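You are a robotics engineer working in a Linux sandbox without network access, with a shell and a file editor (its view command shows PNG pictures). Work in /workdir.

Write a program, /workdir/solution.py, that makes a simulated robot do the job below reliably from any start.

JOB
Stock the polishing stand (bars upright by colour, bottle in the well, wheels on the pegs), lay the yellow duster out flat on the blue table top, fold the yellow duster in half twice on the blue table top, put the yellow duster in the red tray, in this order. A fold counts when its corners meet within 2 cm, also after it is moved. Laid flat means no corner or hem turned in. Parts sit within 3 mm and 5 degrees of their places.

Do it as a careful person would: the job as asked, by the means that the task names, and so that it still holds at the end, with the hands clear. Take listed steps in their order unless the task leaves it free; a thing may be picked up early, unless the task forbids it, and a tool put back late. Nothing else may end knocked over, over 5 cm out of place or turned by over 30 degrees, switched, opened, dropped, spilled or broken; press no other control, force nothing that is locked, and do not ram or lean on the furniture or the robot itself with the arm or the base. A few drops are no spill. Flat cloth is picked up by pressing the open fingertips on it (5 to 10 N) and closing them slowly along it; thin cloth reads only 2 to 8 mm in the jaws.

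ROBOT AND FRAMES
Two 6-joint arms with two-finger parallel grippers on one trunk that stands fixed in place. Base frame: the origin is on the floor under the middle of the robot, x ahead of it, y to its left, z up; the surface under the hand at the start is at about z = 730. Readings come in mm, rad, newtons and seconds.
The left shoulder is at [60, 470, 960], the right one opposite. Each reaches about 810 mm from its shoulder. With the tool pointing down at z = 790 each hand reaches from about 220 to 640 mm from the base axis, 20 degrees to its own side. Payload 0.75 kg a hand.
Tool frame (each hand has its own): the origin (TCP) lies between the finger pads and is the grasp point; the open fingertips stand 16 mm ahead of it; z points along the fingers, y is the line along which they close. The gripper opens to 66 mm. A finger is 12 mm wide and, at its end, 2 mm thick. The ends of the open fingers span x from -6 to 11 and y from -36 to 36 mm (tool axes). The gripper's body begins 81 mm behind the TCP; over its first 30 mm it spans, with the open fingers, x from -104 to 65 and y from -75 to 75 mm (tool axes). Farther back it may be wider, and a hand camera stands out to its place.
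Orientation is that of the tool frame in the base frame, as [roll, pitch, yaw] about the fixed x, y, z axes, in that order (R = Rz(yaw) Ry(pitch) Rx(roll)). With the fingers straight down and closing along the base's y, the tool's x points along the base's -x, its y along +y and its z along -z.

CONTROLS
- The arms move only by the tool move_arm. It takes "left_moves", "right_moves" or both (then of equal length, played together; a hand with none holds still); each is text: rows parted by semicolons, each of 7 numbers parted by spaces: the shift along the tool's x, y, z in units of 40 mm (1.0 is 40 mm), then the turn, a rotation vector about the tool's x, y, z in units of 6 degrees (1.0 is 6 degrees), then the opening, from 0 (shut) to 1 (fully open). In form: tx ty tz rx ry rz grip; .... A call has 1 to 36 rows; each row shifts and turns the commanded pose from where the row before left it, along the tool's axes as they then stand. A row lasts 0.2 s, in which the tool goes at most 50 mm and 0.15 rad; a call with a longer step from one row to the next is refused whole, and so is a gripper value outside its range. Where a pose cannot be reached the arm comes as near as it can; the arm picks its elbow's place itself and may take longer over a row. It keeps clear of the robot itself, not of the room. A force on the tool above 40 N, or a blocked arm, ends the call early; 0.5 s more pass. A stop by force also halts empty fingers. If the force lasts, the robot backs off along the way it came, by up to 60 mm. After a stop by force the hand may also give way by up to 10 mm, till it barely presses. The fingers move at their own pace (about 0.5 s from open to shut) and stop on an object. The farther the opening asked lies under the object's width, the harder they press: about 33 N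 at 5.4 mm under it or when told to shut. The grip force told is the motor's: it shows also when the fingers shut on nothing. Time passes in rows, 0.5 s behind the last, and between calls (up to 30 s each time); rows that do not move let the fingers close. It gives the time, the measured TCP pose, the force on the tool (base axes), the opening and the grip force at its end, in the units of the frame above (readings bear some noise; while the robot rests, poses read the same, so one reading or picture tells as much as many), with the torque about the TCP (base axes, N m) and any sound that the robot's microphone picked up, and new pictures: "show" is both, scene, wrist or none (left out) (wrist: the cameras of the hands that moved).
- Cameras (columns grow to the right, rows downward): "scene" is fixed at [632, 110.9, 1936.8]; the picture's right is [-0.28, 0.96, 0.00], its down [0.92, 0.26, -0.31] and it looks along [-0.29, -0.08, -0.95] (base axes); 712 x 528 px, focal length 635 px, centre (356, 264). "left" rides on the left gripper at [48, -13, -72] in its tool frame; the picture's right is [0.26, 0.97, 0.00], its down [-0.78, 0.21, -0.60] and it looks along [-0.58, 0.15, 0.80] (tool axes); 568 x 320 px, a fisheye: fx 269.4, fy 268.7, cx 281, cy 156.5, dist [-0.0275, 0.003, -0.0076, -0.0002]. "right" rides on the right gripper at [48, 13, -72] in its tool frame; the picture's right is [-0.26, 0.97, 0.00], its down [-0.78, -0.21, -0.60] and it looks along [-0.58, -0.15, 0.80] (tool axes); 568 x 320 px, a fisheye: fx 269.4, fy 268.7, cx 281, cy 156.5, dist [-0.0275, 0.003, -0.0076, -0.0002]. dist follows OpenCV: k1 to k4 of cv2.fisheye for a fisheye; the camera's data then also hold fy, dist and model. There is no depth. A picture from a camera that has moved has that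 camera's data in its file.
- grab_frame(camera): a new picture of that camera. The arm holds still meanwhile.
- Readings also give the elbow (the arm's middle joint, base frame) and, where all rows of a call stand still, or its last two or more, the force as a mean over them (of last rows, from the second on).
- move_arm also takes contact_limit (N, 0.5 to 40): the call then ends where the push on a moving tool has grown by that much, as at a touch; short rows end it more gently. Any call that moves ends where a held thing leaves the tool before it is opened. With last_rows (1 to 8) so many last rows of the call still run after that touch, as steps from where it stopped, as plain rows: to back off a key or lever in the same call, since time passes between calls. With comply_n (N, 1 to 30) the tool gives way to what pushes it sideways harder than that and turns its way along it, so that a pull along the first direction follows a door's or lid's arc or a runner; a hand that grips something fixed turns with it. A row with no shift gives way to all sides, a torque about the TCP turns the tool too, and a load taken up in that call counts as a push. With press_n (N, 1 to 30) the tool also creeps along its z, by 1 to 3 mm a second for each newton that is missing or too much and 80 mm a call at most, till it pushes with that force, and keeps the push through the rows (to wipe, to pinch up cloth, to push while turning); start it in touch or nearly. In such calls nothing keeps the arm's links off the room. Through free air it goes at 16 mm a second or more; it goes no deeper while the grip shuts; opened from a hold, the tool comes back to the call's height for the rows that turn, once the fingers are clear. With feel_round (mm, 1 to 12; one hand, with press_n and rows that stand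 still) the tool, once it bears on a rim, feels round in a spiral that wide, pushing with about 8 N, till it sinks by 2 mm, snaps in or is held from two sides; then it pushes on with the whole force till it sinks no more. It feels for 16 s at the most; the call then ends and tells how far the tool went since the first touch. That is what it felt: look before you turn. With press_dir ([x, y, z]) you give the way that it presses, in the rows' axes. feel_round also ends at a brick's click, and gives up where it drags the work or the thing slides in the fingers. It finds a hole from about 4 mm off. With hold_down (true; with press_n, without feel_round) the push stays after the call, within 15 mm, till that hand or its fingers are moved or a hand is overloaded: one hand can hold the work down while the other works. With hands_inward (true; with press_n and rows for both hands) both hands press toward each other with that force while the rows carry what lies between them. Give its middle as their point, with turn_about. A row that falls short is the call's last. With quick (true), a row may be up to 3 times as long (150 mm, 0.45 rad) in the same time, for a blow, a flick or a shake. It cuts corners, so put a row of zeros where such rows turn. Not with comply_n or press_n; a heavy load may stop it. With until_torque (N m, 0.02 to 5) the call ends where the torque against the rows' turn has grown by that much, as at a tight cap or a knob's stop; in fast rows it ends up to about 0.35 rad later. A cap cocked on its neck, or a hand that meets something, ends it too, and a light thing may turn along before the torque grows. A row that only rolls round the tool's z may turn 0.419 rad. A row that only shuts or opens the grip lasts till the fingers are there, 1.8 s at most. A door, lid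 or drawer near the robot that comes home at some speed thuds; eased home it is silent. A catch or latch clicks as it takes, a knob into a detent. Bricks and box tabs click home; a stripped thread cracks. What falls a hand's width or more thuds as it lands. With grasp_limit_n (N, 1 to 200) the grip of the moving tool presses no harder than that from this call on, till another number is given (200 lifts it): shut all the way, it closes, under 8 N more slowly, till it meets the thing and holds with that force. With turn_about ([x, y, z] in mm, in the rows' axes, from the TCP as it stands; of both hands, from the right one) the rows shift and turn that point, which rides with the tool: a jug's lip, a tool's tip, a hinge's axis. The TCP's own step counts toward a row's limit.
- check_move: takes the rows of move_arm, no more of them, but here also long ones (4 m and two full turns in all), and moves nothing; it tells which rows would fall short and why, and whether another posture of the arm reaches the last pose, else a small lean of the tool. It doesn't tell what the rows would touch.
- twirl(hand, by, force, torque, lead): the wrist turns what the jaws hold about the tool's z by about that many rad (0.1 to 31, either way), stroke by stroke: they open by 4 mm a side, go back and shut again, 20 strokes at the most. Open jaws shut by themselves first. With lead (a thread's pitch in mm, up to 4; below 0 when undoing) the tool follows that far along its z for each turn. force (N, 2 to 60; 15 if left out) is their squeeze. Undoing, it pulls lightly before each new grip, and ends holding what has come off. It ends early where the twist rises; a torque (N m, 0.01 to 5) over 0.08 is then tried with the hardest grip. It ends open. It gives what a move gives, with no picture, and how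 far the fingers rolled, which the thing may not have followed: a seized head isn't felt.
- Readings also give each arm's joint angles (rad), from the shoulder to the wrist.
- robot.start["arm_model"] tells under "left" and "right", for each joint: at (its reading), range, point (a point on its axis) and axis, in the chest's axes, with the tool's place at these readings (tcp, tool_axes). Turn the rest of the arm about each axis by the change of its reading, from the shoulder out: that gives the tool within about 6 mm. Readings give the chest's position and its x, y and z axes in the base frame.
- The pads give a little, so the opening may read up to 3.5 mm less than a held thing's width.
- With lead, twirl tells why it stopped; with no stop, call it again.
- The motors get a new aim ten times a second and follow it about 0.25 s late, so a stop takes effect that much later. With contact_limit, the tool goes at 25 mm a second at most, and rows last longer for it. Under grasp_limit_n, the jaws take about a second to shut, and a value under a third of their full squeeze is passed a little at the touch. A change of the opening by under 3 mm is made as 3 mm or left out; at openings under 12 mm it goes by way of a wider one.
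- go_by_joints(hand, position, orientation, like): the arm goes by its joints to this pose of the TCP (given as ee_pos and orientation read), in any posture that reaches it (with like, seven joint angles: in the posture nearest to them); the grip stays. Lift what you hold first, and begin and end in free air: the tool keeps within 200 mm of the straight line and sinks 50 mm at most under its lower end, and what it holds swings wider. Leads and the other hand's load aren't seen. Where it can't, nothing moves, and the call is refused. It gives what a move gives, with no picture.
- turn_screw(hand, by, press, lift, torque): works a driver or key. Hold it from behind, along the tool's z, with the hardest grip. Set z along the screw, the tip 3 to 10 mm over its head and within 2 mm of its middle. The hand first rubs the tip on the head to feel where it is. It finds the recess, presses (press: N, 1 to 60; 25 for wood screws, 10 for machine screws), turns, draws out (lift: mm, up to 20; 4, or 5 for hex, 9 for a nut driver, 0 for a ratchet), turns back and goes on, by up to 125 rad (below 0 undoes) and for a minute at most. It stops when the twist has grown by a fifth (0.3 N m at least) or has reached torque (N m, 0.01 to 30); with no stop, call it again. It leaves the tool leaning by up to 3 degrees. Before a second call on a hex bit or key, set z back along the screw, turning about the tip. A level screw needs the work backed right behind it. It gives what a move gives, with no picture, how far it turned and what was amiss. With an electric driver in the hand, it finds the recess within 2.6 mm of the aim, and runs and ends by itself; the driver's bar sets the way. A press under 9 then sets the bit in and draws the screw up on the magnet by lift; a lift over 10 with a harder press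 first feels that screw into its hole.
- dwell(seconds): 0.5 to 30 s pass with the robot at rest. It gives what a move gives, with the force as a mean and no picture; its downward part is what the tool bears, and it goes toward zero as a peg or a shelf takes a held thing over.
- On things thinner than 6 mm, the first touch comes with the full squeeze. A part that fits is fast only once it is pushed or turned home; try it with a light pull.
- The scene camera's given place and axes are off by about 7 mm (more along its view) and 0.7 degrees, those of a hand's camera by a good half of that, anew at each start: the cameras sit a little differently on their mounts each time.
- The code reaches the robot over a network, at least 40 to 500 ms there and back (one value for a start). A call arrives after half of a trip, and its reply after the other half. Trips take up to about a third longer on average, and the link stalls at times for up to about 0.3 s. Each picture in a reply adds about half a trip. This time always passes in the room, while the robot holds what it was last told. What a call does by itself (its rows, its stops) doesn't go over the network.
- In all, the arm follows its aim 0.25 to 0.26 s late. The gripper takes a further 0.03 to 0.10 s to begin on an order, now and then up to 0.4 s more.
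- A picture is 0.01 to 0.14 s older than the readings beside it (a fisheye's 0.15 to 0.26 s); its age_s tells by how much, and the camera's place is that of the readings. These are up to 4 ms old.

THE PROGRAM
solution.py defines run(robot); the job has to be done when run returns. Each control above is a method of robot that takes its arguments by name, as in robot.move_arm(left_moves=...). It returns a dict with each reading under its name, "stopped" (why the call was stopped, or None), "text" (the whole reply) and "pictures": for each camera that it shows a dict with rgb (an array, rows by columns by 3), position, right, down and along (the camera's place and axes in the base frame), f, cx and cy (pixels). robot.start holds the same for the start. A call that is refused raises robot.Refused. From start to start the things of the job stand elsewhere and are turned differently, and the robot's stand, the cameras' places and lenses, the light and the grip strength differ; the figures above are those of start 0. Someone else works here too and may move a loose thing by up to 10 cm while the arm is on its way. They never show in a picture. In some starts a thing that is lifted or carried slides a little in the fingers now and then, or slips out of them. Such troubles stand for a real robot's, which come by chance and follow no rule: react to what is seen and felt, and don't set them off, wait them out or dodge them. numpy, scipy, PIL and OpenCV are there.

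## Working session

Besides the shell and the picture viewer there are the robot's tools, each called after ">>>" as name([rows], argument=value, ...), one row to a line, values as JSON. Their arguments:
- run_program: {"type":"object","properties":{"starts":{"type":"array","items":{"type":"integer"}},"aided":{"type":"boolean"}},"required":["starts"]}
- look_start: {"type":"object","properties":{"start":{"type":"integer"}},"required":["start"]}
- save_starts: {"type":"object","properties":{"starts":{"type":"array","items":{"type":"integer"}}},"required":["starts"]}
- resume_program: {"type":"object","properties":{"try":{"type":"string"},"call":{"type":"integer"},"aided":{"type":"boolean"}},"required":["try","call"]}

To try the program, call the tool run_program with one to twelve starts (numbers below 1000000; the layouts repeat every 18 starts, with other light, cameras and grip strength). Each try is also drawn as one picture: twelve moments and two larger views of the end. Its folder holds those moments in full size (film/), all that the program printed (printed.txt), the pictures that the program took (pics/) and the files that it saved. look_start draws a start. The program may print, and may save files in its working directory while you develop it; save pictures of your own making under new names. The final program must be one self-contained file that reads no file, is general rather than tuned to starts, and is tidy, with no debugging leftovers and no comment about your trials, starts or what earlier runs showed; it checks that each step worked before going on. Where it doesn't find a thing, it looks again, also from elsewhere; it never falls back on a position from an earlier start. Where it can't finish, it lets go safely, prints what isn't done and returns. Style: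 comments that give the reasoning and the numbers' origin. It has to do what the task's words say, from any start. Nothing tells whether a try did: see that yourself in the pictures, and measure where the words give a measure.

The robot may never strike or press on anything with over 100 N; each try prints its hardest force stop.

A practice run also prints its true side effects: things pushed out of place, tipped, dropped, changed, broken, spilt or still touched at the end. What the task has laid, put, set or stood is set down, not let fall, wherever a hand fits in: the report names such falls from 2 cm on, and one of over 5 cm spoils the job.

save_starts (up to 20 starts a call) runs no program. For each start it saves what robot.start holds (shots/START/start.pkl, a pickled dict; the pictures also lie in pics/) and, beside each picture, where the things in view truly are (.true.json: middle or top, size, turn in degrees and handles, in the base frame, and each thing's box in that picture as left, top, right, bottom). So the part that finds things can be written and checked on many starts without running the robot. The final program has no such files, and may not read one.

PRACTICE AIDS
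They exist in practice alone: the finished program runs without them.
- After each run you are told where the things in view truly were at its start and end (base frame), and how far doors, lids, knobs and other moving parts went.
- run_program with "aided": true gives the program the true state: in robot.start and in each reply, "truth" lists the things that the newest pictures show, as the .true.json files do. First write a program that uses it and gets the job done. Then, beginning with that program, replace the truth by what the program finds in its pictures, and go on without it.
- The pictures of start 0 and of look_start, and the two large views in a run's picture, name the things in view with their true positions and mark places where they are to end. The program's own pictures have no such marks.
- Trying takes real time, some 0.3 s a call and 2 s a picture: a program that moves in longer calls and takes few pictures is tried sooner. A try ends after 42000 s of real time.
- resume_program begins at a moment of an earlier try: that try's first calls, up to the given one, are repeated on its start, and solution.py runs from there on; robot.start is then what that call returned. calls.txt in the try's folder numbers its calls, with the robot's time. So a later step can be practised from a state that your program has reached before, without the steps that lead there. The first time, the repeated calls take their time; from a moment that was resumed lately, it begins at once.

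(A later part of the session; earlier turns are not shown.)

```bash
cd /workdir && cat dev/folds.py dev/debug.py dev/exp.py dev/main_g.py dev/main_k5.py; cat dev/queue.txt | tail -5; cat dev/resume.txt
```

```text
def rel(w, tag):
    w.release(); cloth = w.duster(); report(w, tag, cloth); return cloth
def G(**k): globals().update(k)
def side_look(w, cloth, arm=None, sx=1, sy=1):
    """low views of the corner stack"""
    arm = arm or w.left
    m, ahead, size = cloth.frame(); corner = m + sx * size[0] / 2 * ahead + sy * size[1] / 2 * left_of(ahead)
    for yaw, lean, back, h in ((-135, -10, -10, 50),):
        way = rot_z(yaw * DEG)[:2, 0]
        pose = tips_at(at(corner - back * way, h), angle_of(way), lean * DEG)
        gap = w.obstacles().clearance(pose(hand_points(66)))
        note('side', yaw, lean, arm.room(pose), gap)
        if arm.room(pose) > 0.02 and gap > 5:
            w.fly(arm, pose, opening=66); w.look(arm)
    w.go(arm, hovering(arm.pose, FLIGHT)); w.park()
def f1b(w, cloth, gap=30., sweep=60., yaw=-8*DEG):
    middle, ahead, _ = cloth.frame()
    corners = cloth.quad()
    right, left = (corners[np.argsort(side * corners @ left_of(ahead))[:2]].mean(0) for side in (1, -1))
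    across = unit(left - right)
    centre, width = cloth.chord((left + right) / 2, across, 24)
    pair = w.best_pair(*(w.pinch_options(arm, centre + side * (width / 2 - 8) * across, across, (0,), SPINE_SPAN)
                            for arm, side in zip(w.arms, (1, -1))))
    apart = w.pinch_both(*pair[1:], SPINE_SPAN, together=True) + 4 + np.clip(0.7 * (SIDE - width), 0, 6)
    hang, end = HALF - SPINE_SPAN / 2 + 3, np.array([PLATFORM_X + 110, 7 + np.clip(90, w.lane[0] + HALF + 30, w.lane[1] - HALF - gap)]); X = rot_z(yaw)[:2, 0]
    start = end + (hang + sweep) * X
    lay = [(hang + sweep - 12, hang + 2), (hang, 0.86 * hang), (0.72 * hang, 0.72 * hang), (0.45 * hang, 0.56 * hang),
           (0.2 * hang, 0.32 * hang), (3, 22), (0, 9)]
    w.carry_both([at(middle, 0.6 * hang), at(middle, hang + 25), at(start, hang + 25)], apart, 15, yaw=yaw)
    w.carry_both([at(end + step * X, height) for step, height in lay], apart, 14, yaw=yaw)
    w.let_go(*w.arms)
    return rel(w, 'f1b')
def pitched(w, arm, stations, heading, lean, way, speed=13, opening=None):
    """stations: x, y, height, pitch (deg, hand leading along way)"""
    sign = -np.sign(cross(rot_z(heading)[:2, 0], way))
    rows = paced([(*tips(arm), 1.5 * w.pitch, w.lean), *((x, y, TABLE_Z + h, 1.5 * p, min(lean, 5 * DEG)) for x, y, h, p in stations)], speed)[1:]; w.lean = min(lean, 5 * DEG)
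    path = [tips_at(r[:3], heading, r[4], sign * r[3] / 1.5 * DEG) for r in rows]
    columns, body = w.obstacles(), hand_points(opening or 8)
    note('path room', min(arm.room(p) for p in path), 'gap', min(columns.clearance(p(body)) for p in path), 'low', min(p(HAND_BODY)[:, 2].min() for p in path) - TABLE_Z)
    w.pitch = stations[-1][3]
    return w.play({arm: path}, None if opening is None else {arm: opening})
def f2p(w, cloth, span=60., aside=5., tab=50., top=60., land=35., low=18., spy=True, rel_mode='comb', tag='f2p'):
    arm, (middle, ahead, size) = w.left, cloth.frame()
    end, out = cloth.end(-left_of(ahead), size[0], middle, 90)
    far, way = cloth.end(left_of(ahead), size[0], middle, 90)
    edge = cloth.nearest(end - aside * ahead)
    w.straddle(arm, edge, -out, span, 2.4)
    heading = heading_of(arm.pose); lean = np.arcsin(arm.pose.R[:2, 2] @ rot_z(heading)[:2, 0]); w.pitch = 0.; w.lean = lean
    start = tips(arm)[:2]; goal = far - aside * ahead - tab * way; run = goal - start
    note('tab', SIDE - (far - start) @ way, 'run', run, 'heading', heading / DEG, 'lean', lean / DEG)
    if spy: w.look(arm); cloth_truth(w, 'held!')
    S = lambda *rows: [(*(start + part * run), h, p) for part, h, p in rows]
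    pitched(w, arm, S((0.06, 29, 0.15 * top), (0.25, 78, 0.6 * top), (0.45, 95, top)), heading, lean, way)
    if spy: w.look(arm); cloth_truth(w, 'apex!')
    pitched(w, arm, S((0.6, 90, top), (0.78, 67, top), (0.95, 38, (top + land) / 2), (1, low, land)), heading, lean, way)
    if spy: w.look(arm); cloth_truth(w, 'down!')
    # the lower (front) finger stays
    here = arm.pose; up = here.R[:, 1] * np.sign(here.R[2, 1])
    w.play({arm: [here.moved(up * k / 2) for k in (13, 22)]}, {arm: [13, 22]})
    if spy: w.look(arm); cloth_truth(w, 'open!')
    here = arm.pose
    if rel_mode == 'comb':
        w.go(arm, here.moved(np.r_[30 * way, 6]), here.moved(np.r_[50 * way, 25]), speed=10)
    w.go(arm, hovering(arm.pose, FLIGHT), speed=15)
    return rel(w, tag)
def t5(w, cloth, mode, span=52., thick=4., aside=0., spy=False, rim=False):
    arm, (middle, ahead, size) = w.left, cloth.frame()
    out = {'A': -left_of(ahead), 'B': left_of(ahead), 'C': -ahead}[mode]
    edge, out = cloth.end(out, 146, middle, 60)
    w.straddle(arm, cloth.nearest(edge + aside * left_of(out)), -out, span, thick)
    if spy: w.look(arm); cloth_truth(w, 'held!')
    ways = [s * w.tray.R[:2, k] for s in (1, -1) for k in (0, 1)]; way = max(ways, key=lambda v: v @ out)
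    here = tips(arm)[:2]; tab = max(30., size.mean() / 2 - (here - middle) @ out)
    end, heading = w.tray.p[:2] + (80 - tab) * way + aside * left_of(way), heading_of(arm.pose) + wrap(angle_of(way) - angle_of(out))
    note('tab', tab); hang = 146 - tab + 8
    if mode == 'B':
        w.carry(arm, [at(here, 45), at(here + 30 * out, 65), at(end - 50 * way, 60), at(end - 10 * way, 35), at(end, 20)], heading, 12)
    else:
        start = end - (hang + (110 if rim else 18)) * way
        w.carry(arm, [at(here - 20 * out, 55), at(here - 60 * out, hang + 20), at(here - 60 * out, hang + 50), at(start, hang + 50)], heading, 15)
        if spy: w.look(arm); cloth_truth(w, 'hang!')
        lay = [(hang + 12, hang + 8), (hang - 10, 0.86 * hang), (0.68 * hang, 0.72 * hang), (0.45 * hang, 0.56 * hang), (0.2 * hang, 0.32 * hang + 4), (0, 18)]
        if rim: lay = [(hang + 90, hang + 15), (hang + 20, 0.85 * hang), (50, 60), (10, 33), (0, 18)]
        w.carry(arm, [at(end - step * way, height + 3) for step, height in lay], heading, 12)
    w.press(arm, PRESS, 10)
    if spy: w.look(arm); cloth_truth(w, 'down!')
    pin, level, widths = tips(arm) - np.r_[arm.width / 2 * way, 0], arm.pose.R, np.linspace(13, span - 7, 8)
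    w.stroke(arm, [w.pinning(pin, level, way, width, 0.0) for width in widths], widths, PRESS)
    w.go(arm, hovering(arm.pose, FLIGHT), speed=15)
    w.release(); cloth = w.duster(11); report(w, 't5' + mode, cloth); return cloth

def peek(w, tag):
    if hasattr(w, 'rig'):
        w.rig.snap(); print('  ', tag, w.rig.s.corners().astype(int).tolist()); return
    w.look(); cloth_truth(w, tag)
def lay_points(end, way, hang, low=9):
    lay = [(hang + 48, hang + 2), (hang, 0.86 * hang), (0.72 * hang, 0.72 * hang), (0.45 * hang, 0.56 * hang), (0.2 * hang, 0.32 * hang), (3, 22), (0, low)]
    return [at(end + step * way, height) for step, height in lay]
def f2c(w, cloth, h=45, part=0.5, z=7, lean1=35, pitch=0, span=46, side=1, look=True):
    middle, ahead, size = cloth.frame(); along = left_of(ahead); a, b = w.right, w.left
    centre, depth = cloth.chord(middle, ahead, 24)
    C = cloth.chord(centre - (depth / 2 - 25) * ahead, along, 12)[0] - 17 * ahead
    heading = angle_of(ahead) + np.pi
    w.pinch(a, tips_at(at(C, 0), heading, -10 * DEG), span)
    w.go(a, tips_at(at(C, h), heading, -lean1 * DEG), speed=10)
    peek(w, 'lifted')
    spot = C + (part * depth - 8) * ahead
    pose = tips_at(at(spot, z), angle_of(ahead), 0); note('gap', hands_gaps([pose], [a.pose]), a.room(a.pose), b.room(pose))
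    w.fly(b, hovering(pose, 110), opening=66)
    if look: w.look(b)
    w.go(b, pose, speed=15); w.settle({b: pose})
    widths = closing(66, 7); w.hold_still({b: widths}, len(widths), grasp_limit_n=200); note('held', b.width, tips(b))
    peek(w, 'caught')
    w.hold_still({a: 30}, 2); w.go(a, a.pose.backed(45), speed=15); w.park(a)
    hang = HALF - 25; way = -side * along; start = tips(b)[:2]; end = middle - 73 * way
    w.carry(b, [at(start, hang + 35), at(end + (hang + 60) * way, hang + 30)], angle_of(ahead), 15)
    peek(w, 'hang')
    w.carry(b, lay_points(end, way, hang, 12), angle_of(ahead), 14)
    w.let_go(b)
def f2d(w, cloth, inset=20, lean0=20, span=46, lays=({},), off=0.):
    """one hand at the spine's middle"""
    middle, ahead, size = cloth.frame(); along = left_of(ahead); a = w.left
    centre, depth = cloth.chord(middle, ahead, 24)
    C = cloth.chord(centre - (depth / 2 - 25) * ahead, along, 12)[0] - (25 - inset) * ahead + off * along
    heading = angle_of(ahead); state = [lean0, 0]
    w.pinch(a, tips_at(at(C, 0), heading, lean0 * DEG), span)
    def move(stations, speed):
        rows = paced([(*tips(a), *state), *stations], speed)[1:]; path = [tips_at(r[:3], heading, r[3] * DEG, r[4] * DEG) for r in rows]; state[:] = rows[-1][3:]
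        if min(a.room(p) for p in path) < 0: note('path', min(a.room(p) for p in path))
        w.bear({a: path})
    def lay(tip=45, side=1, pitch=0, sweep=60, low=10, first=False, back=0, speed=14, hung=True):
        way = side * along; end = middle + 85 * way; L = lean0 - tip
        hang = (HALF - 20) * np.cos(tip * DEG) + (HALF - inset) * np.sin(tip * DEG)
        if first: move([(*at(C + 10 * ahead, 80), lean0 - 0.2 * tip, 0)], 14); peek(w, 'lifted')
        move([(*at(middle, hang + 30), L, 0), (*at(end - (hang + sweep) * way, hang + 25), L, 0)], 14)
        if hung: peek(w, 'hang')
        move([(*p, L + q * back, -side * q * pitch) for p, q in zip(lay_points(end, -way, hang, low), (0, .3, .6, .9, 1, 1, 1))], speed); peek(w, 'down')
    for k, params in enumerate(lays): lay(first=k == 0, **params)
    w.let_go(a)
def f1c(w, cloth, pitch=0, speed=14, sweep=60, drop=0.86, x=330, quick=False, pre=0, high=25, low=9):
    middle, ahead, _ = cloth.frame(); corners = cloth.quad()
    right, left = (corners[np.argsort(side * corners @ left_of(ahead))[:2]].mean(0) for side in (1, -1))
    across = unit(left - right); centre, width = cloth.chord((left + right) / 2, across, 24)
    pair = w.best_pair(*(w.pinch_options(arm, centre + side * (width / 2 - 8) * across, across, (0,), SPINE_SPAN) for arm, side in zip(w.arms, (1, -1))))
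    apart = w.pinch_both(*pair[1:], SPINE_SPAN, together=True) + 4 + np.clip(0.7 * (SIDE - width), 0, 6)
    hang, y = 131., centre[1]
    def hands(rows): return {arm: [tips_at(at((r[0], y + side * apart / 2), r[1]), -side * np.pi / 2, 10 * DEG, side * r[2] * DEG) for r in rows] for arm, side in zip(w.arms, (1, -1))}
    far = x + hang + sweep
    w.bear(hands(paced([(centre[0], 0, 0), (centre[0], hang + high, pitch), (far - pre, hang + high, pitch)], 15)[1:]))
    lay = [(far - pre, hang + high), (far, hang + high), (x + hang, drop * hang), (x + 0.72 * hang, 0.84 * drop * hang), (x + 0.45 * hang, 0.65 * drop * hang), (x + 0.2 * hang, 0.32 * hang), (x + 3, 22), (x, low)]
    w.bear(hands(paced([(*p, pitch) for p in lay], speed)[1:]))
    w.let_go(*w.arms)
def glide(w, arm, stations, speed=14, hold=True):
    """stations: x, y, height, heading, lean, pitch (degrees; pitch > 0 puts the body to the ridge's left)"""
    h, p, l = Rotation.from_matrix(arm.pose.R @ DOWN).as_euler('ZXY') / DEG
    rows = paced([(*(tips(arm) - (0, 0, TABLE_Z)), h, -l, -p), *stations], speed)[1:]
    path = [tips_at(at(r, r[2]), r[3] * DEG, r[4] * DEG, -r[5] * DEG) for r in rows]
    room = min(arm.room(p) for p in path); cols = w.obstacles(); gap = min(cols.clearance(p(hand_points(max(8, arm.width)))) for p in path)
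    if room < 0.02 or gap < 5: note('path', room, gap)
    w.bear({arm: path}) if hold else w.play({arm: path})
def f2e(w, cloth, inset=22, lean0=20, lean=-8, span=46, off=0., pitch=38, sweep=70, low=10, speed=18, yaw=15, last=None):
    middle, ahead, size = cloth.frame(); along = left_of(ahead); a = w.left
    centre, depth = cloth.chord(middle, ahead, 24)
    C = cloth.chord(centre - (depth / 2 - 25) * ahead, along, 12)[0] - (25 - inset) * ahead + off * along
    h = angle_of(ahead) / DEG
    w.pinch(a, tips_at(at(C, 0), h * DEG, lean0 * DEG), span)
    tip = np.arctan2(73 - inset, 73 - 20) * 0.5 + 0.5 * (lean0 - lean) * DEG
    hang = (HALF - 18) * np.cos(tip) + (HALF - inset) * np.sin(tip); way = rot_z(yaw * DEG)[:2, 1]
    end = np.array([w.tray.p[0] - 30, w.lane[1] - 85]); over = C + 45 * ahead
    glide(w, a, [(*(C + 10 * ahead), 80, h, lean0 - 6, 0), (*over, hang + 25, h, lean, 10)]); peek(w, 'hang')
    lay = [(hang + sweep, hang + 22), (hang, .82 * hang), (0.72 * hang, 0.68 * hang), (0.45 * hang, 0.52 * hang), (0.2 * hang, 0.29 * hang), (5, 22), (0, low)]
    glide(w, a, [(*(over - 40 * way), hang + 25, h, lean, pitch)] + [(*(end - s * way), z, yaw, lean, pitch + 12 * (z > 0.8 * hang)) for s, z in lay], speed); peek(w, 'down')
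    if last is not None: glide(w, a, [(*end, low, yaw, lean, last)])
    unhand(w, a, way)
def unhand(w, a, way):
    upper, widths = a.pose.R[:, 1] * -np.sign(a.pose.R[:2, 1] @ way), np.array([13.0, 22.0])
    w.play({a: [a.pose.moved(upper * width / 2) for width in widths]}, {a: widths})
    w.go(a, a.pose.moved(np.r_[36 * way, 8]), a.pose.moved(np.r_[50 * way, 40]), speed=12); w.go(a, hovering(a.pose, FLIGHT), speed=20)
def t6(w, cloth, inset=22, deep=22, pitch=38, lean=-8, high=70, z=4.5, turn=0):
    middle, ahead, size = cloth.frame(); out = left_of(ahead); a = w.left; h = angle_of(ahead) / DEG
    spot = middle - (size[0] / 2 - inset) * ahead + (size[1] / 2 - deep) * out
    shut = tips_at(at(spot, z), h * DEG, lean * DEG, -pitch * DEG); upper = shut.R[:, 1] * np.sign(shut.R[2, 1]); pose = shut.moved(upper * 20)
    before = pose.moved(np.r_[(deep + 10) * out, 0]); note('scoop', a.room(before), w.obstacles().clearance(before(hand_points(40))))
    w.fly(a, before.raised(60), opening=40); w.go(a, before.raised(4), speed=15); w.settle({a: before}); note('at', a.pose.p - before.p, a.force); w.look(a)
    w.go(a, pose, speed=6); note('at', a.pose.p - pose.p, a.force); w.look(a)
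    widths = closing(40, 7); w.play({a: [shut.moved(upper * max(width, 6) / 2) for width in widths]}, {a: widths}); note('held', a.width); w.check_hold(a)
    R = w.tray.R[:2, :2]; end = w.tray.p[:2] + R @ (inset - HALF / 2, HALF / 2 - deep + 10); th = angle_of(R[:, 0]) / DEG + turn; way = rot_z(th * DEG)[:2, 1]
    glide(w, a, [(*(spot + 12 * out), 40, h, lean, pitch), (*(end - 170 * way), high, th, lean, 30), (*(end - 70 * way), high, th, lean, 28)]); peek(w, 'over')
    glide(w, a, [(*(end - 15 * way), 36, th, lean, 28), (*end, 15, th, lean, 25)])
    w.let_go(a)
def f2r(w, cloth, inset=22, lean0=0, back=15, lift=55, z1=25, z2=22, span=46, off=0., pitch=38, sweep=70, low=10, speed=18, yaw=0, part=0.5, last=None, hang=118, look=False):
    middle, ahead, size = cloth.frame(); along = left_of(ahead); a = w.left
    centre, depth = cloth.chord(middle, ahead, 24)
    C = cloth.chord(centre - (depth / 2 - 25) * ahead, along, 12)[0] - (25 - inset) * ahead + off * along
    h = angle_of(ahead) / DEG; M = C + (part * depth - inset) * ahead
    w.pinch(a, tips_at(at(C, 0), h * DEG, lean0 * DEG), span)
    glide(w, a, [(*C, lift, h, lean0 + back, 0), (*C, z1, h, lean0 + back * 0.5, 0)], 12); peek(w, 'ruck')
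< truncated lines 198-235 >
...sed(45), speed=15)
def f2s(w, cloth, inset=12, back=15, lift=85, pull=0, z1=35, z2=11, again=0, part=0.5, hang=124, pitch=38, sweep=70, speed=18, **k):
    middle, ahead, size = cloth.frame(); along = left_of(ahead); a = w.left
    centre, depth = cloth.chord(middle, ahead, 24)
    C = cloth.chord(centre - (depth / 2 - 25) * ahead, along, 12)[0] - (25 - inset) * ahead
    h = angle_of(ahead) / DEG; M = C + (part * depth - inset + pull * 0.5) * ahead; widths = closing(66, 7)
    w.pinch(a, tips_at(at(C, 0), h * DEG, 0), 46)
    glide(w, a, [(*(C + pull * ahead), lift, h, back, 0), (*(C + pull * 0.5 * ahead), z1, h, back * 0.3, 0)], 12); peek(w, 'ruck')
    w.hold_still({a: [30, 66]}, 2); glide(w, a, [(*M, z1, h, 0, 0), (*M, z2, h, 0, 0)], 12, False)
    w.hold_still({a: widths}, len(widths), grasp_limit_n=200); note('held', a.width, tips(a)); w.check_hold(a)
    if again:
        glide(w, a, [(*M, again, h, 0, 0), (*M, 28, h, 0, 0)], 12); w.hold_still({a: [30, 66]}, 2); glide(w, a, [(*M, z2, h, 0, 0)], 12, False); peek(w, 'again')
        w.hold_still({a: widths}, len(widths), grasp_limit_n=200); note('held', a.width, tips(a)); w.check_hold(a)
    lay2(w, a, h, hang, pitch, sweep, 10, speed, **k)
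def lay2(w, a, h, hang, pitch=38, sweep=130, low=10, speed=18, yaw=0, last=None, lean=-3):
    M = tips(a)[:2]; way = rot_z(yaw * DEG)[:2, 1]; end = np.array([M[0] + 10, w.lane[1] - 95])
    glide(w, a, [(*M, hang + 40, h, 0, 0)]); peek(w, 'hang')
    lay = [(hang + sweep, hang + 35), (hang + sweep - 10, hang + 15), (hang, .85 * hang), (0.72 * hang, 0.72 * hang), (0.45 * hang, 0.55 * hang), (0.2 * hang, 0.32 * hang), (5, 22), (0, low)]
    glide(w, a, [(*(end - s * way), z, yaw, lean, pitch) for s, z in lay], speed); peek(w, 'down')
    if last is not None: glide(w, a, [(*end, low, yaw, lean, last)])
    w.left_at = (end, low, yaw, lean, pitch if last is None else last)
    unhand(w, a, way)
def t7(w, cloth, less=4, gape=40, high=70, deep=35):
    a = w.left; spot, z, h, lean, pitch = w.left_at; out = rot_z(h * DEG)[:2, 1]; middle, ahead, size = cloth.frame()
    note('inside', (middle + size[1] / 2 * out - spot) @ out)
    shut = tips_at(at(spot, z), h * DEG, lean * DEG, -pitch * DEG).backed(less); upper = shut.R[:, 1] * np.sign(shut.R[2, 1]); pose = shut.moved(upper * (gape / 2 - 6))
    w.fly(a, pose.backed(40).raised(40), opening=gape); w.go(a, pose.backed(40), pose, speed=12); w.settle({a: pose}); w.look(a)
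    widths = closing(gape, 7); w.play({a: [shut.moved(upper * max(width / 2 - 6, 0)) for width in widths]}, {a: widths}); note('held', a.width); w.check_hold(a)
    R = w.tray.R[:2, :2]; end = w.tray.p[:2] + R @ (0, HALF / 2 - deep + 10); th = angle_of(R[:, 0]) / DEG; way = rot_z(th * DEG)[:2, 1]
    glide(w, a, [(*(spot + 12 * out), 40, h, lean, pitch), (*(end - 170 * way), high, th, lean, 30), (*(end - 70 * way), high, th, lean, 28)]); peek(w, 'over')
    glide(w, a, [(*(end - 15 * way), 36, th, lean, 28), (*end, 15, th, lean, 25)])
    w.let_go(a)
def f2t(w, cloth, inset=12, back=15, lift=78, pull=8, z1=32, z2=9, part=0.47, gape=44, hang=106, p0=20, p1=45, sweep=125, speed=18, drop=.85, comb=True, lean2=0, mid=True):
    middle, ahead, size = cloth.frame(); along = left_of(ahead); a = w.left
    centre, depth = cloth.chord(middle, ahead, 24)
    C = cloth.chord(centre - (depth / 2 - 25) * ahead, along, 12)[0] - (25 - inset) * ahead
    h = angle_of(ahead) / DEG; M = C + (part * depth - inset + pull * 0.5) * ahead; widths = closing(gape, 7)
    w.pinch(a, tips_at(at(C, 0), h * DEG, 0), 46)
    glide(w, a, [(*(C + pull * ahead), lift, h, back, 0), (*(C + pull * 0.5 * ahead), z1, h, back * 0.3, 0)], 12)
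    w.hold_still({a: [24, gape]}, 2); glide(w, a, [(*M, z1, h, lean2, 0), (*M, z2, h, lean2, 0)], 12, False)
    if mid: peek(w, 'ruck')
    w.hold_still({a: widths}, len(widths), grasp_limit_n=200); note('held', a.width, tips(a)); w.check_hold(a)
    end = np.array([M[0] + 10, w.lane[1] - 95])
    glide(w, a, [(*M, hang + 40, h, 0, 0)]); peek(w, 'hang')
    lay = [(hang + sweep, hang + 35, p0), (hang + sweep - 10, hang + 15, p0), (hang, drop * hang, p0), (0.72 * hang, 0.72 * hang, (p0 + p1) / 2), (0.45 * hang, 0.55 * hang, p1), (0.2 * hang, 0.32 * hang, p1), (5, 22, p1), (0, 11, p1)]
    glide(w, a, [(*(end - s * Y), z, 0, -3, p) for s, z, p in lay], speed)
    unhand(w, a, Y)
def survey(w, cloth, tag='', high=110):
    middle, ahead, size = cloth.frame(); a = w.left; ns = []
    for k, (x, y) in enumerate(((45, 15), (45, -20), (45, -55))):
        pose = tips_at(at(middle + x * ahead + y * left_of(ahead), high), angle_of(ahead), -0 * DEG)
        w.fly(a, pose, opening=66) if not k else w.go(a, pose)
        ns.append(w.look(a).number)
    note('SURVEY', tag, ns)
def pat(w, cloth, xs=(-32, 32), inside=20, span=50, z=12, floor=0):
    middle, ahead, size = cloth.frame(); a = w.left; out = left_of(ahead)
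    for k, x in enumerate(xs):
        spot = middle + x * ahead + (HALF - size[1] / 2 - inside) * out
        path = [tips_at(at(spot - s * out, h + floor), angle_of(ahead) - np.pi / 2) for s, h in ((22, 55), (9, 36), (2, 22), (0, z), (0, 55))]
        w.fly(a, path[0], opening=span) if not k else None
        w.go(a, *path, speed=12)
import pickle, time, traceback
np.set_printoptions(suppress=True, precision=1, linewidth=220)
_OUT = open('out.txt', 'w')
_STATE = {'n': 0, 't': 0, 'log': [], 'w0': time.time()}
def note(*words):
    print('[%d %.0fs %.0fw]' % (_STATE['n'], _STATE['t'], time.time() - _STATE['w0']), *[('%.2f' % w if isinstance(w, float) else w) for w in words], file=_OUT, flush=True)
class Spy:
    def __init__(s, robot): s.r = robot; s.start = robot.start; s.Refused = robot.Refused; s.truth = robot.start.get('truth')
    def __getattr__(s, name):
        def call(**k):
            r = getattr(s.r, name)(**k); _STATE['n'] += 1; _STATE['t'] = r.get('time', _STATE['t'])
            if r.get('truth'): s.truth = r['truth']
            s.last = r
            if r.get('stopped'): note('STOP', r['stopped'][:70])
            ex = [l for l in r['text'].split('\n') if not l.startswith(('time', 'left_', 'right_', 'chest', 'left joints', 'right joints', 'taken', 'stopped', 'stops so far'))]
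            if ex: note('TEXT', ' / '.join(ex)[:200])
            return r
        return call
_look = World.look
def _spy_look(self, arm=None):
    v = _look(self, arm)
    d = dict(rgb=v.rgb.astype(np.uint8), lens=v.lens.__dict__, p=v.pose.p, R=v.pose.R, clear=np.packbits(v.clear), ref=v.reference, name=arm.name if arm else 'scene',
             truth=getattr(self.robot, 'truth', None), hands={a.name: (a.pose.p, a.pose.R, a.width) for a in self.arms}, given={k: self.given[k] + self.errors[k] for k in ('stand', 'table') if k in self.given})
    pickle.dump(d, open('v%03d.pkl' % _STATE['n'], 'wb'))
    v.number = _STATE['n']
    return v
World.look = _spy_look
def save_world(w, f='world.pkl'):
    pickle.dump(dict(errors=w.errors, given={k: (v.p, v.R) if isinstance(v, Pose) else v for k, v in w.given.items()}, refs=w.references), open(f, 'wb'))
class _P(pickle.Pickler):
    def persistent_id(s, o):
        if isinstance(o, Pose): return ('Pose', o.p, o.R)
        if isinstance(o, Part): return ('Part', o.colour, o.pose.p, o.pose.R)
        if isinstance(o, Arm): return ('Arm', o.name)
        if isinstance(o, (View, Matches, Spy)): return ('none',)
        return None
def checkpoint(w, tag=''):
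    note('CHECKPOINT', tag)
    d = {k: v for k, v in w.__dict__.items() if k not in ('robot', 'sightings', 'left', 'right', 'arms')}
    _P(open('ck%03d.pkl' % _STATE['n'], 'wb')).dump(dict(w=d, arms={a.name: a.__dict__ for a in w.arms}, n=_STATE['n'], truth=w.robot.truth))
def restore(cls, robot, path):
    w = cls.__new__(cls); w.robot = Spy(robot); w.left = Arm.__new__(Arm); w.right = Arm.__new__(Arm); w.arms = (w.left, w.right); w.sightings = []
    class U(pickle.Unpickler):
        def persistent_load(s, i): return Pose(i[1], i[2]) if i[0] == 'Pose' else getattr(w, i[1]) if i[0] == 'Arm' else Part(i[1], Pose(i[2], i[3])) if i[0] == 'Part' else None
    d = U(open(path, 'rb')).load(); w.__dict__.update(d['w'])
    for k, v in d['arms'].items(): getattr(w, k).__dict__.update(v)
    _STATE['n'] = d['n']
    if not w.robot.truth: w.robot.truth = d['truth']
    return w
def resumed(robot):
    """The checkpoint, of those named in dev/resume.txt, that fits the state in which this run begins."""
    if robot.start['time'] < 0.5: return None
    class U(pickle.Unpickler):
        def persistent_load(s, i): return i
    def miss(path):
        d = U(open(path, 'rb')).load()
        return sum(norm(d['arms'][n]['read_pose'][1] - robot.start[n + '_ee_pos']) for n in ('left', 'right'))
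    paths = ['/workdir/runs/' + l.strip() for l in open('/workdir/dev/resume.txt') if l.strip()]
    best = min(paths, key=miss); note('resumed', best, miss(best))
    return best
def true(w, name): return [t for t in (w.robot.truth or []) if t['name'] == name]
def cloth_truth(w, tag=''):
    if tag in ('tent', 'sheet', 'laid') or tag.endswith('!'): w.look()
    t = true(w, 'yellow duster')
    if not t: note(tag, 'no cloth truth'); return None
    c = np.array(t[0]['own_corners']); c[:, 2] -= 730
    note(tag, 'CLOTH', c.astype(int).tolist(), 'top', t[0]['top_z'] - 730, 'open', t[0].get('lies_open'))
    return c
def report(w, tag, cloth, ok=None):
    t = true(w, 'yellow duster'); m, ahead, size = cloth.frame()
    words = [np.round(size), 'short %d' % cloth.shortfalls().max(), 'fill %.3f' % (cloth.area / size.prod()), round(angle_of(ahead) / DEG), ok]
    if t:
        t = t[0]; c = np.array(t['own_corners']) - (0, 0, 730)
        local = np.c_[(c[:, :2] - m) @ np.array([ahead, left_of(ahead)]).T, c[:, 2]]
        gaps = [(round(norm(c[i] - c[j])), round(norm((c[i] - c[j])[:2]))) for i in range(4) for j in range(i) if norm(c[i] - c[j]) < 120]
        words = [np.round(local).astype(int).tolist(), 'top', round(t['top_z'] - 730), 'GAP', gaps if len(gaps) < 3 else np.max(gaps, 0)] + words
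    note('=', tag, *words); checkpoint(w)
    if ok is not None and PEEK and size.min() < 185:
        for side in (1, -1) if size.max() > 200 else (1,):
            spy_corner(w, m + size[0] / 2 * ahead + side * size[1] / 2 * left_of(ahead), angle_of(-ahead - side * left_of(ahead)), tag + ' LR'[side])
        w.park()
def spy_corner(w, corner, heading, tag=''):
    body = hand_points(66); columns = w.obstacles()
    for turn, arm in itertools.product((0, 25, -25, 45, -45, 90, -90), w.arms if tag[-1] != 'R' else w.arms[::-1]):
        h = heading + turn * DEG; way = rot_z(h)[:2, 0]
        poses = [tips_at(at(corner + 10 * way + s * 16 * left_of(way), 50), h, -10 * DEG) for s in (1, -1)]
        if all(min(arm.room(p), arm.room(hovering(p, FLIGHT))) > 0.03 and columns.clearance(p(body)) > 8 for p in poses):
            w.park(w.other(arm)); w.fly(arm, poses[0], opening=66); a = w.look(arm).number
            w.go(arm, poses[1]); b = w.look(arm).number
            note('PAIR', tag, a, b, arm.name, turn, corner)
            w.go(arm, hovering(arm.pose, FLIGHT)); return
    note('no peek', tag)
PEEK = False
def lay(w, arms, y, apart, x0, x1, L, headings=None, speed=18, z1=8):
    """hands hang at x0, sweep, end at x1"""
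    d = np.sign(x1 - x0); run = abs(x1 - x0); sweep = run - L + 25
    st = [(8, L + 12), (sweep, L - 35), (sweep + 0.62 * (run - sweep), 0.5 * L), (run - 18, 25), (run, z1)]
    w.carry({arm: [at((x0 + d * s, y + side * apart / 2), h) for s, h in st] for arm, side in arms}, speed=speed, headings=headings)
def iron(w, outs, span=36):
    for arm, out in outs.items():
        w.press(arm, 3, tips(arm)[2] - TABLE_Z - 3)
        here = arm.pose; widths = np.array([13., 20, 27, 34, 40])
        w.play({arm: [here.moved(np.r_[out * k / 2, 0]) for k in widths]}, {arm: widths}, pressing=True, press_n=3, press_dir=list(arm.aim_R.T @ -UP))
        w.go(arm, hovering(arm.pose, FLIGHT), speed=15)
def near_pair(c):
    k = min(range(4), key=lambda k: c[k, 0] + c[k - 1, 0]); a, b = c[k, :2], c[k - 1, :2]
    a, b = (a, b) if a[1] > b[1] else (b, a); u = unit(a - b); n = np.array([u[1], -u[0]])
    return (a, unit(n - u)), (b, unit(n + u))
def gaps(c):
    return {(i, j): round(norm((c[i] - c[j])[:2])) for i in range(4) for j in range(i) if norm(c[i] - c[j]) < 90}
def quad(cloth):
    """near-right, near-left, far-left, far-right"""
    r = cloth.rectangle(); pts = [k.point for k in cloth.corners()]
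    out = []
    for p in r:
        q = min(pts, key=lambda q: norm(q - p)) if pts else p
        out.append(q if norm(q - p) < 15 else p)
    m = r.mean(0)
    return np.array(sorted(out, key=lambda p: np.arctan2(*(p - m)[::-1]) % (2 * np.pi)))[[2, 1, 0, 3]]
def peek(w, arm, spot, yaw, lean=0., lowest=90):
    pose = w.viewpoint(arm, at(spot, 0), yaw * DEG, lean * DEG, lowest)
    if pose: w.fly(arm, pose, opening=66); return w.look(arm)
def scan(w, arm, a, b, count, yaw=0., lean=-20., height=150.):
    views = []
    for k, p in enumerate(np.linspace(a, b, count)):
        pose = Pose(at(p, height), hand_turn(yaw * DEG, lean * DEG))
        if arm.room(pose) < 0.02: note('no room', p); continue
        w.fly(arm, pose, opening=66) if not views else w.go(arm, pose)
        views.append(w.look(arm))
    w.park(arm); return views
def queued():
    lines = open('/workdir/dev/queue.txt').read().strip().split('\n')
    open('/workdir/dev/queue.txt', 'w').write('\n'.join(lines[1:]) + '\n'); note('JOB', lines[0]); return lines[0]
import resource
PEEK = True
LIMIT = 72 * 60
_next = Spreader.next_move
def _limited(self, cloth, done):
    if time.time() - _STATE['w0'] > LIMIT: raise Failed('time')
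    return _next(self, cloth, done)
Spreader.next_move = _limited
def run(robot):
    path = resumed(robot)
    w = restore(Folder, robot, path) if path else Folder(Spy(robot))
    try:
        if not path:
            w.calibrate(); w.find_tray(w.look()); note('STOCKED', see_to_stand(w)); checkpoint(w)
        note('bed', w.bed, 'RSS', resource.getrusage(0).ru_maxrss // 1024)
        w.moves_left = 200
        while time.time() - _STATE['w0'] < LIMIT - 15 * 60:
            note('DUSTER', see_to_duster(w))
        note('STAND', see_to_stand(w), 'RSS', resource.getrusage(0).ru_maxrss // 1024)
    except Exception:
        note(traceback.format_exc())
def run(robot):
    w = restore(Folder, robot, resumed(robot))
    try:
        job = queued(); cloth = rel(w, 'start')
        exec(job, globals(), dict(w=w, c=cloth))
    except Exception:
        note(traceback.format_exc())

079_start0/ck300.pkl
079_start0/ck280.pkl
093_start0/ck300.pkl
101_start36/ck252.pkl
101_start36/ck236.pkl
101_start41/ck239.pkl
101_start41/ck223.pkl
101_start43/ck401.pkl
101_start47/ck262.pkl
101_start47/ck246.pkl
101_start37/ck255.pkl
101_start37/ck271.pkl
101_start40/ck220.pkl
101_start36/ck278.pkl
109_start54/ck236.pkl
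109_start54/ck252.pkl
109_start49/ck246.pkl
109_start49/ck262.pkl
```

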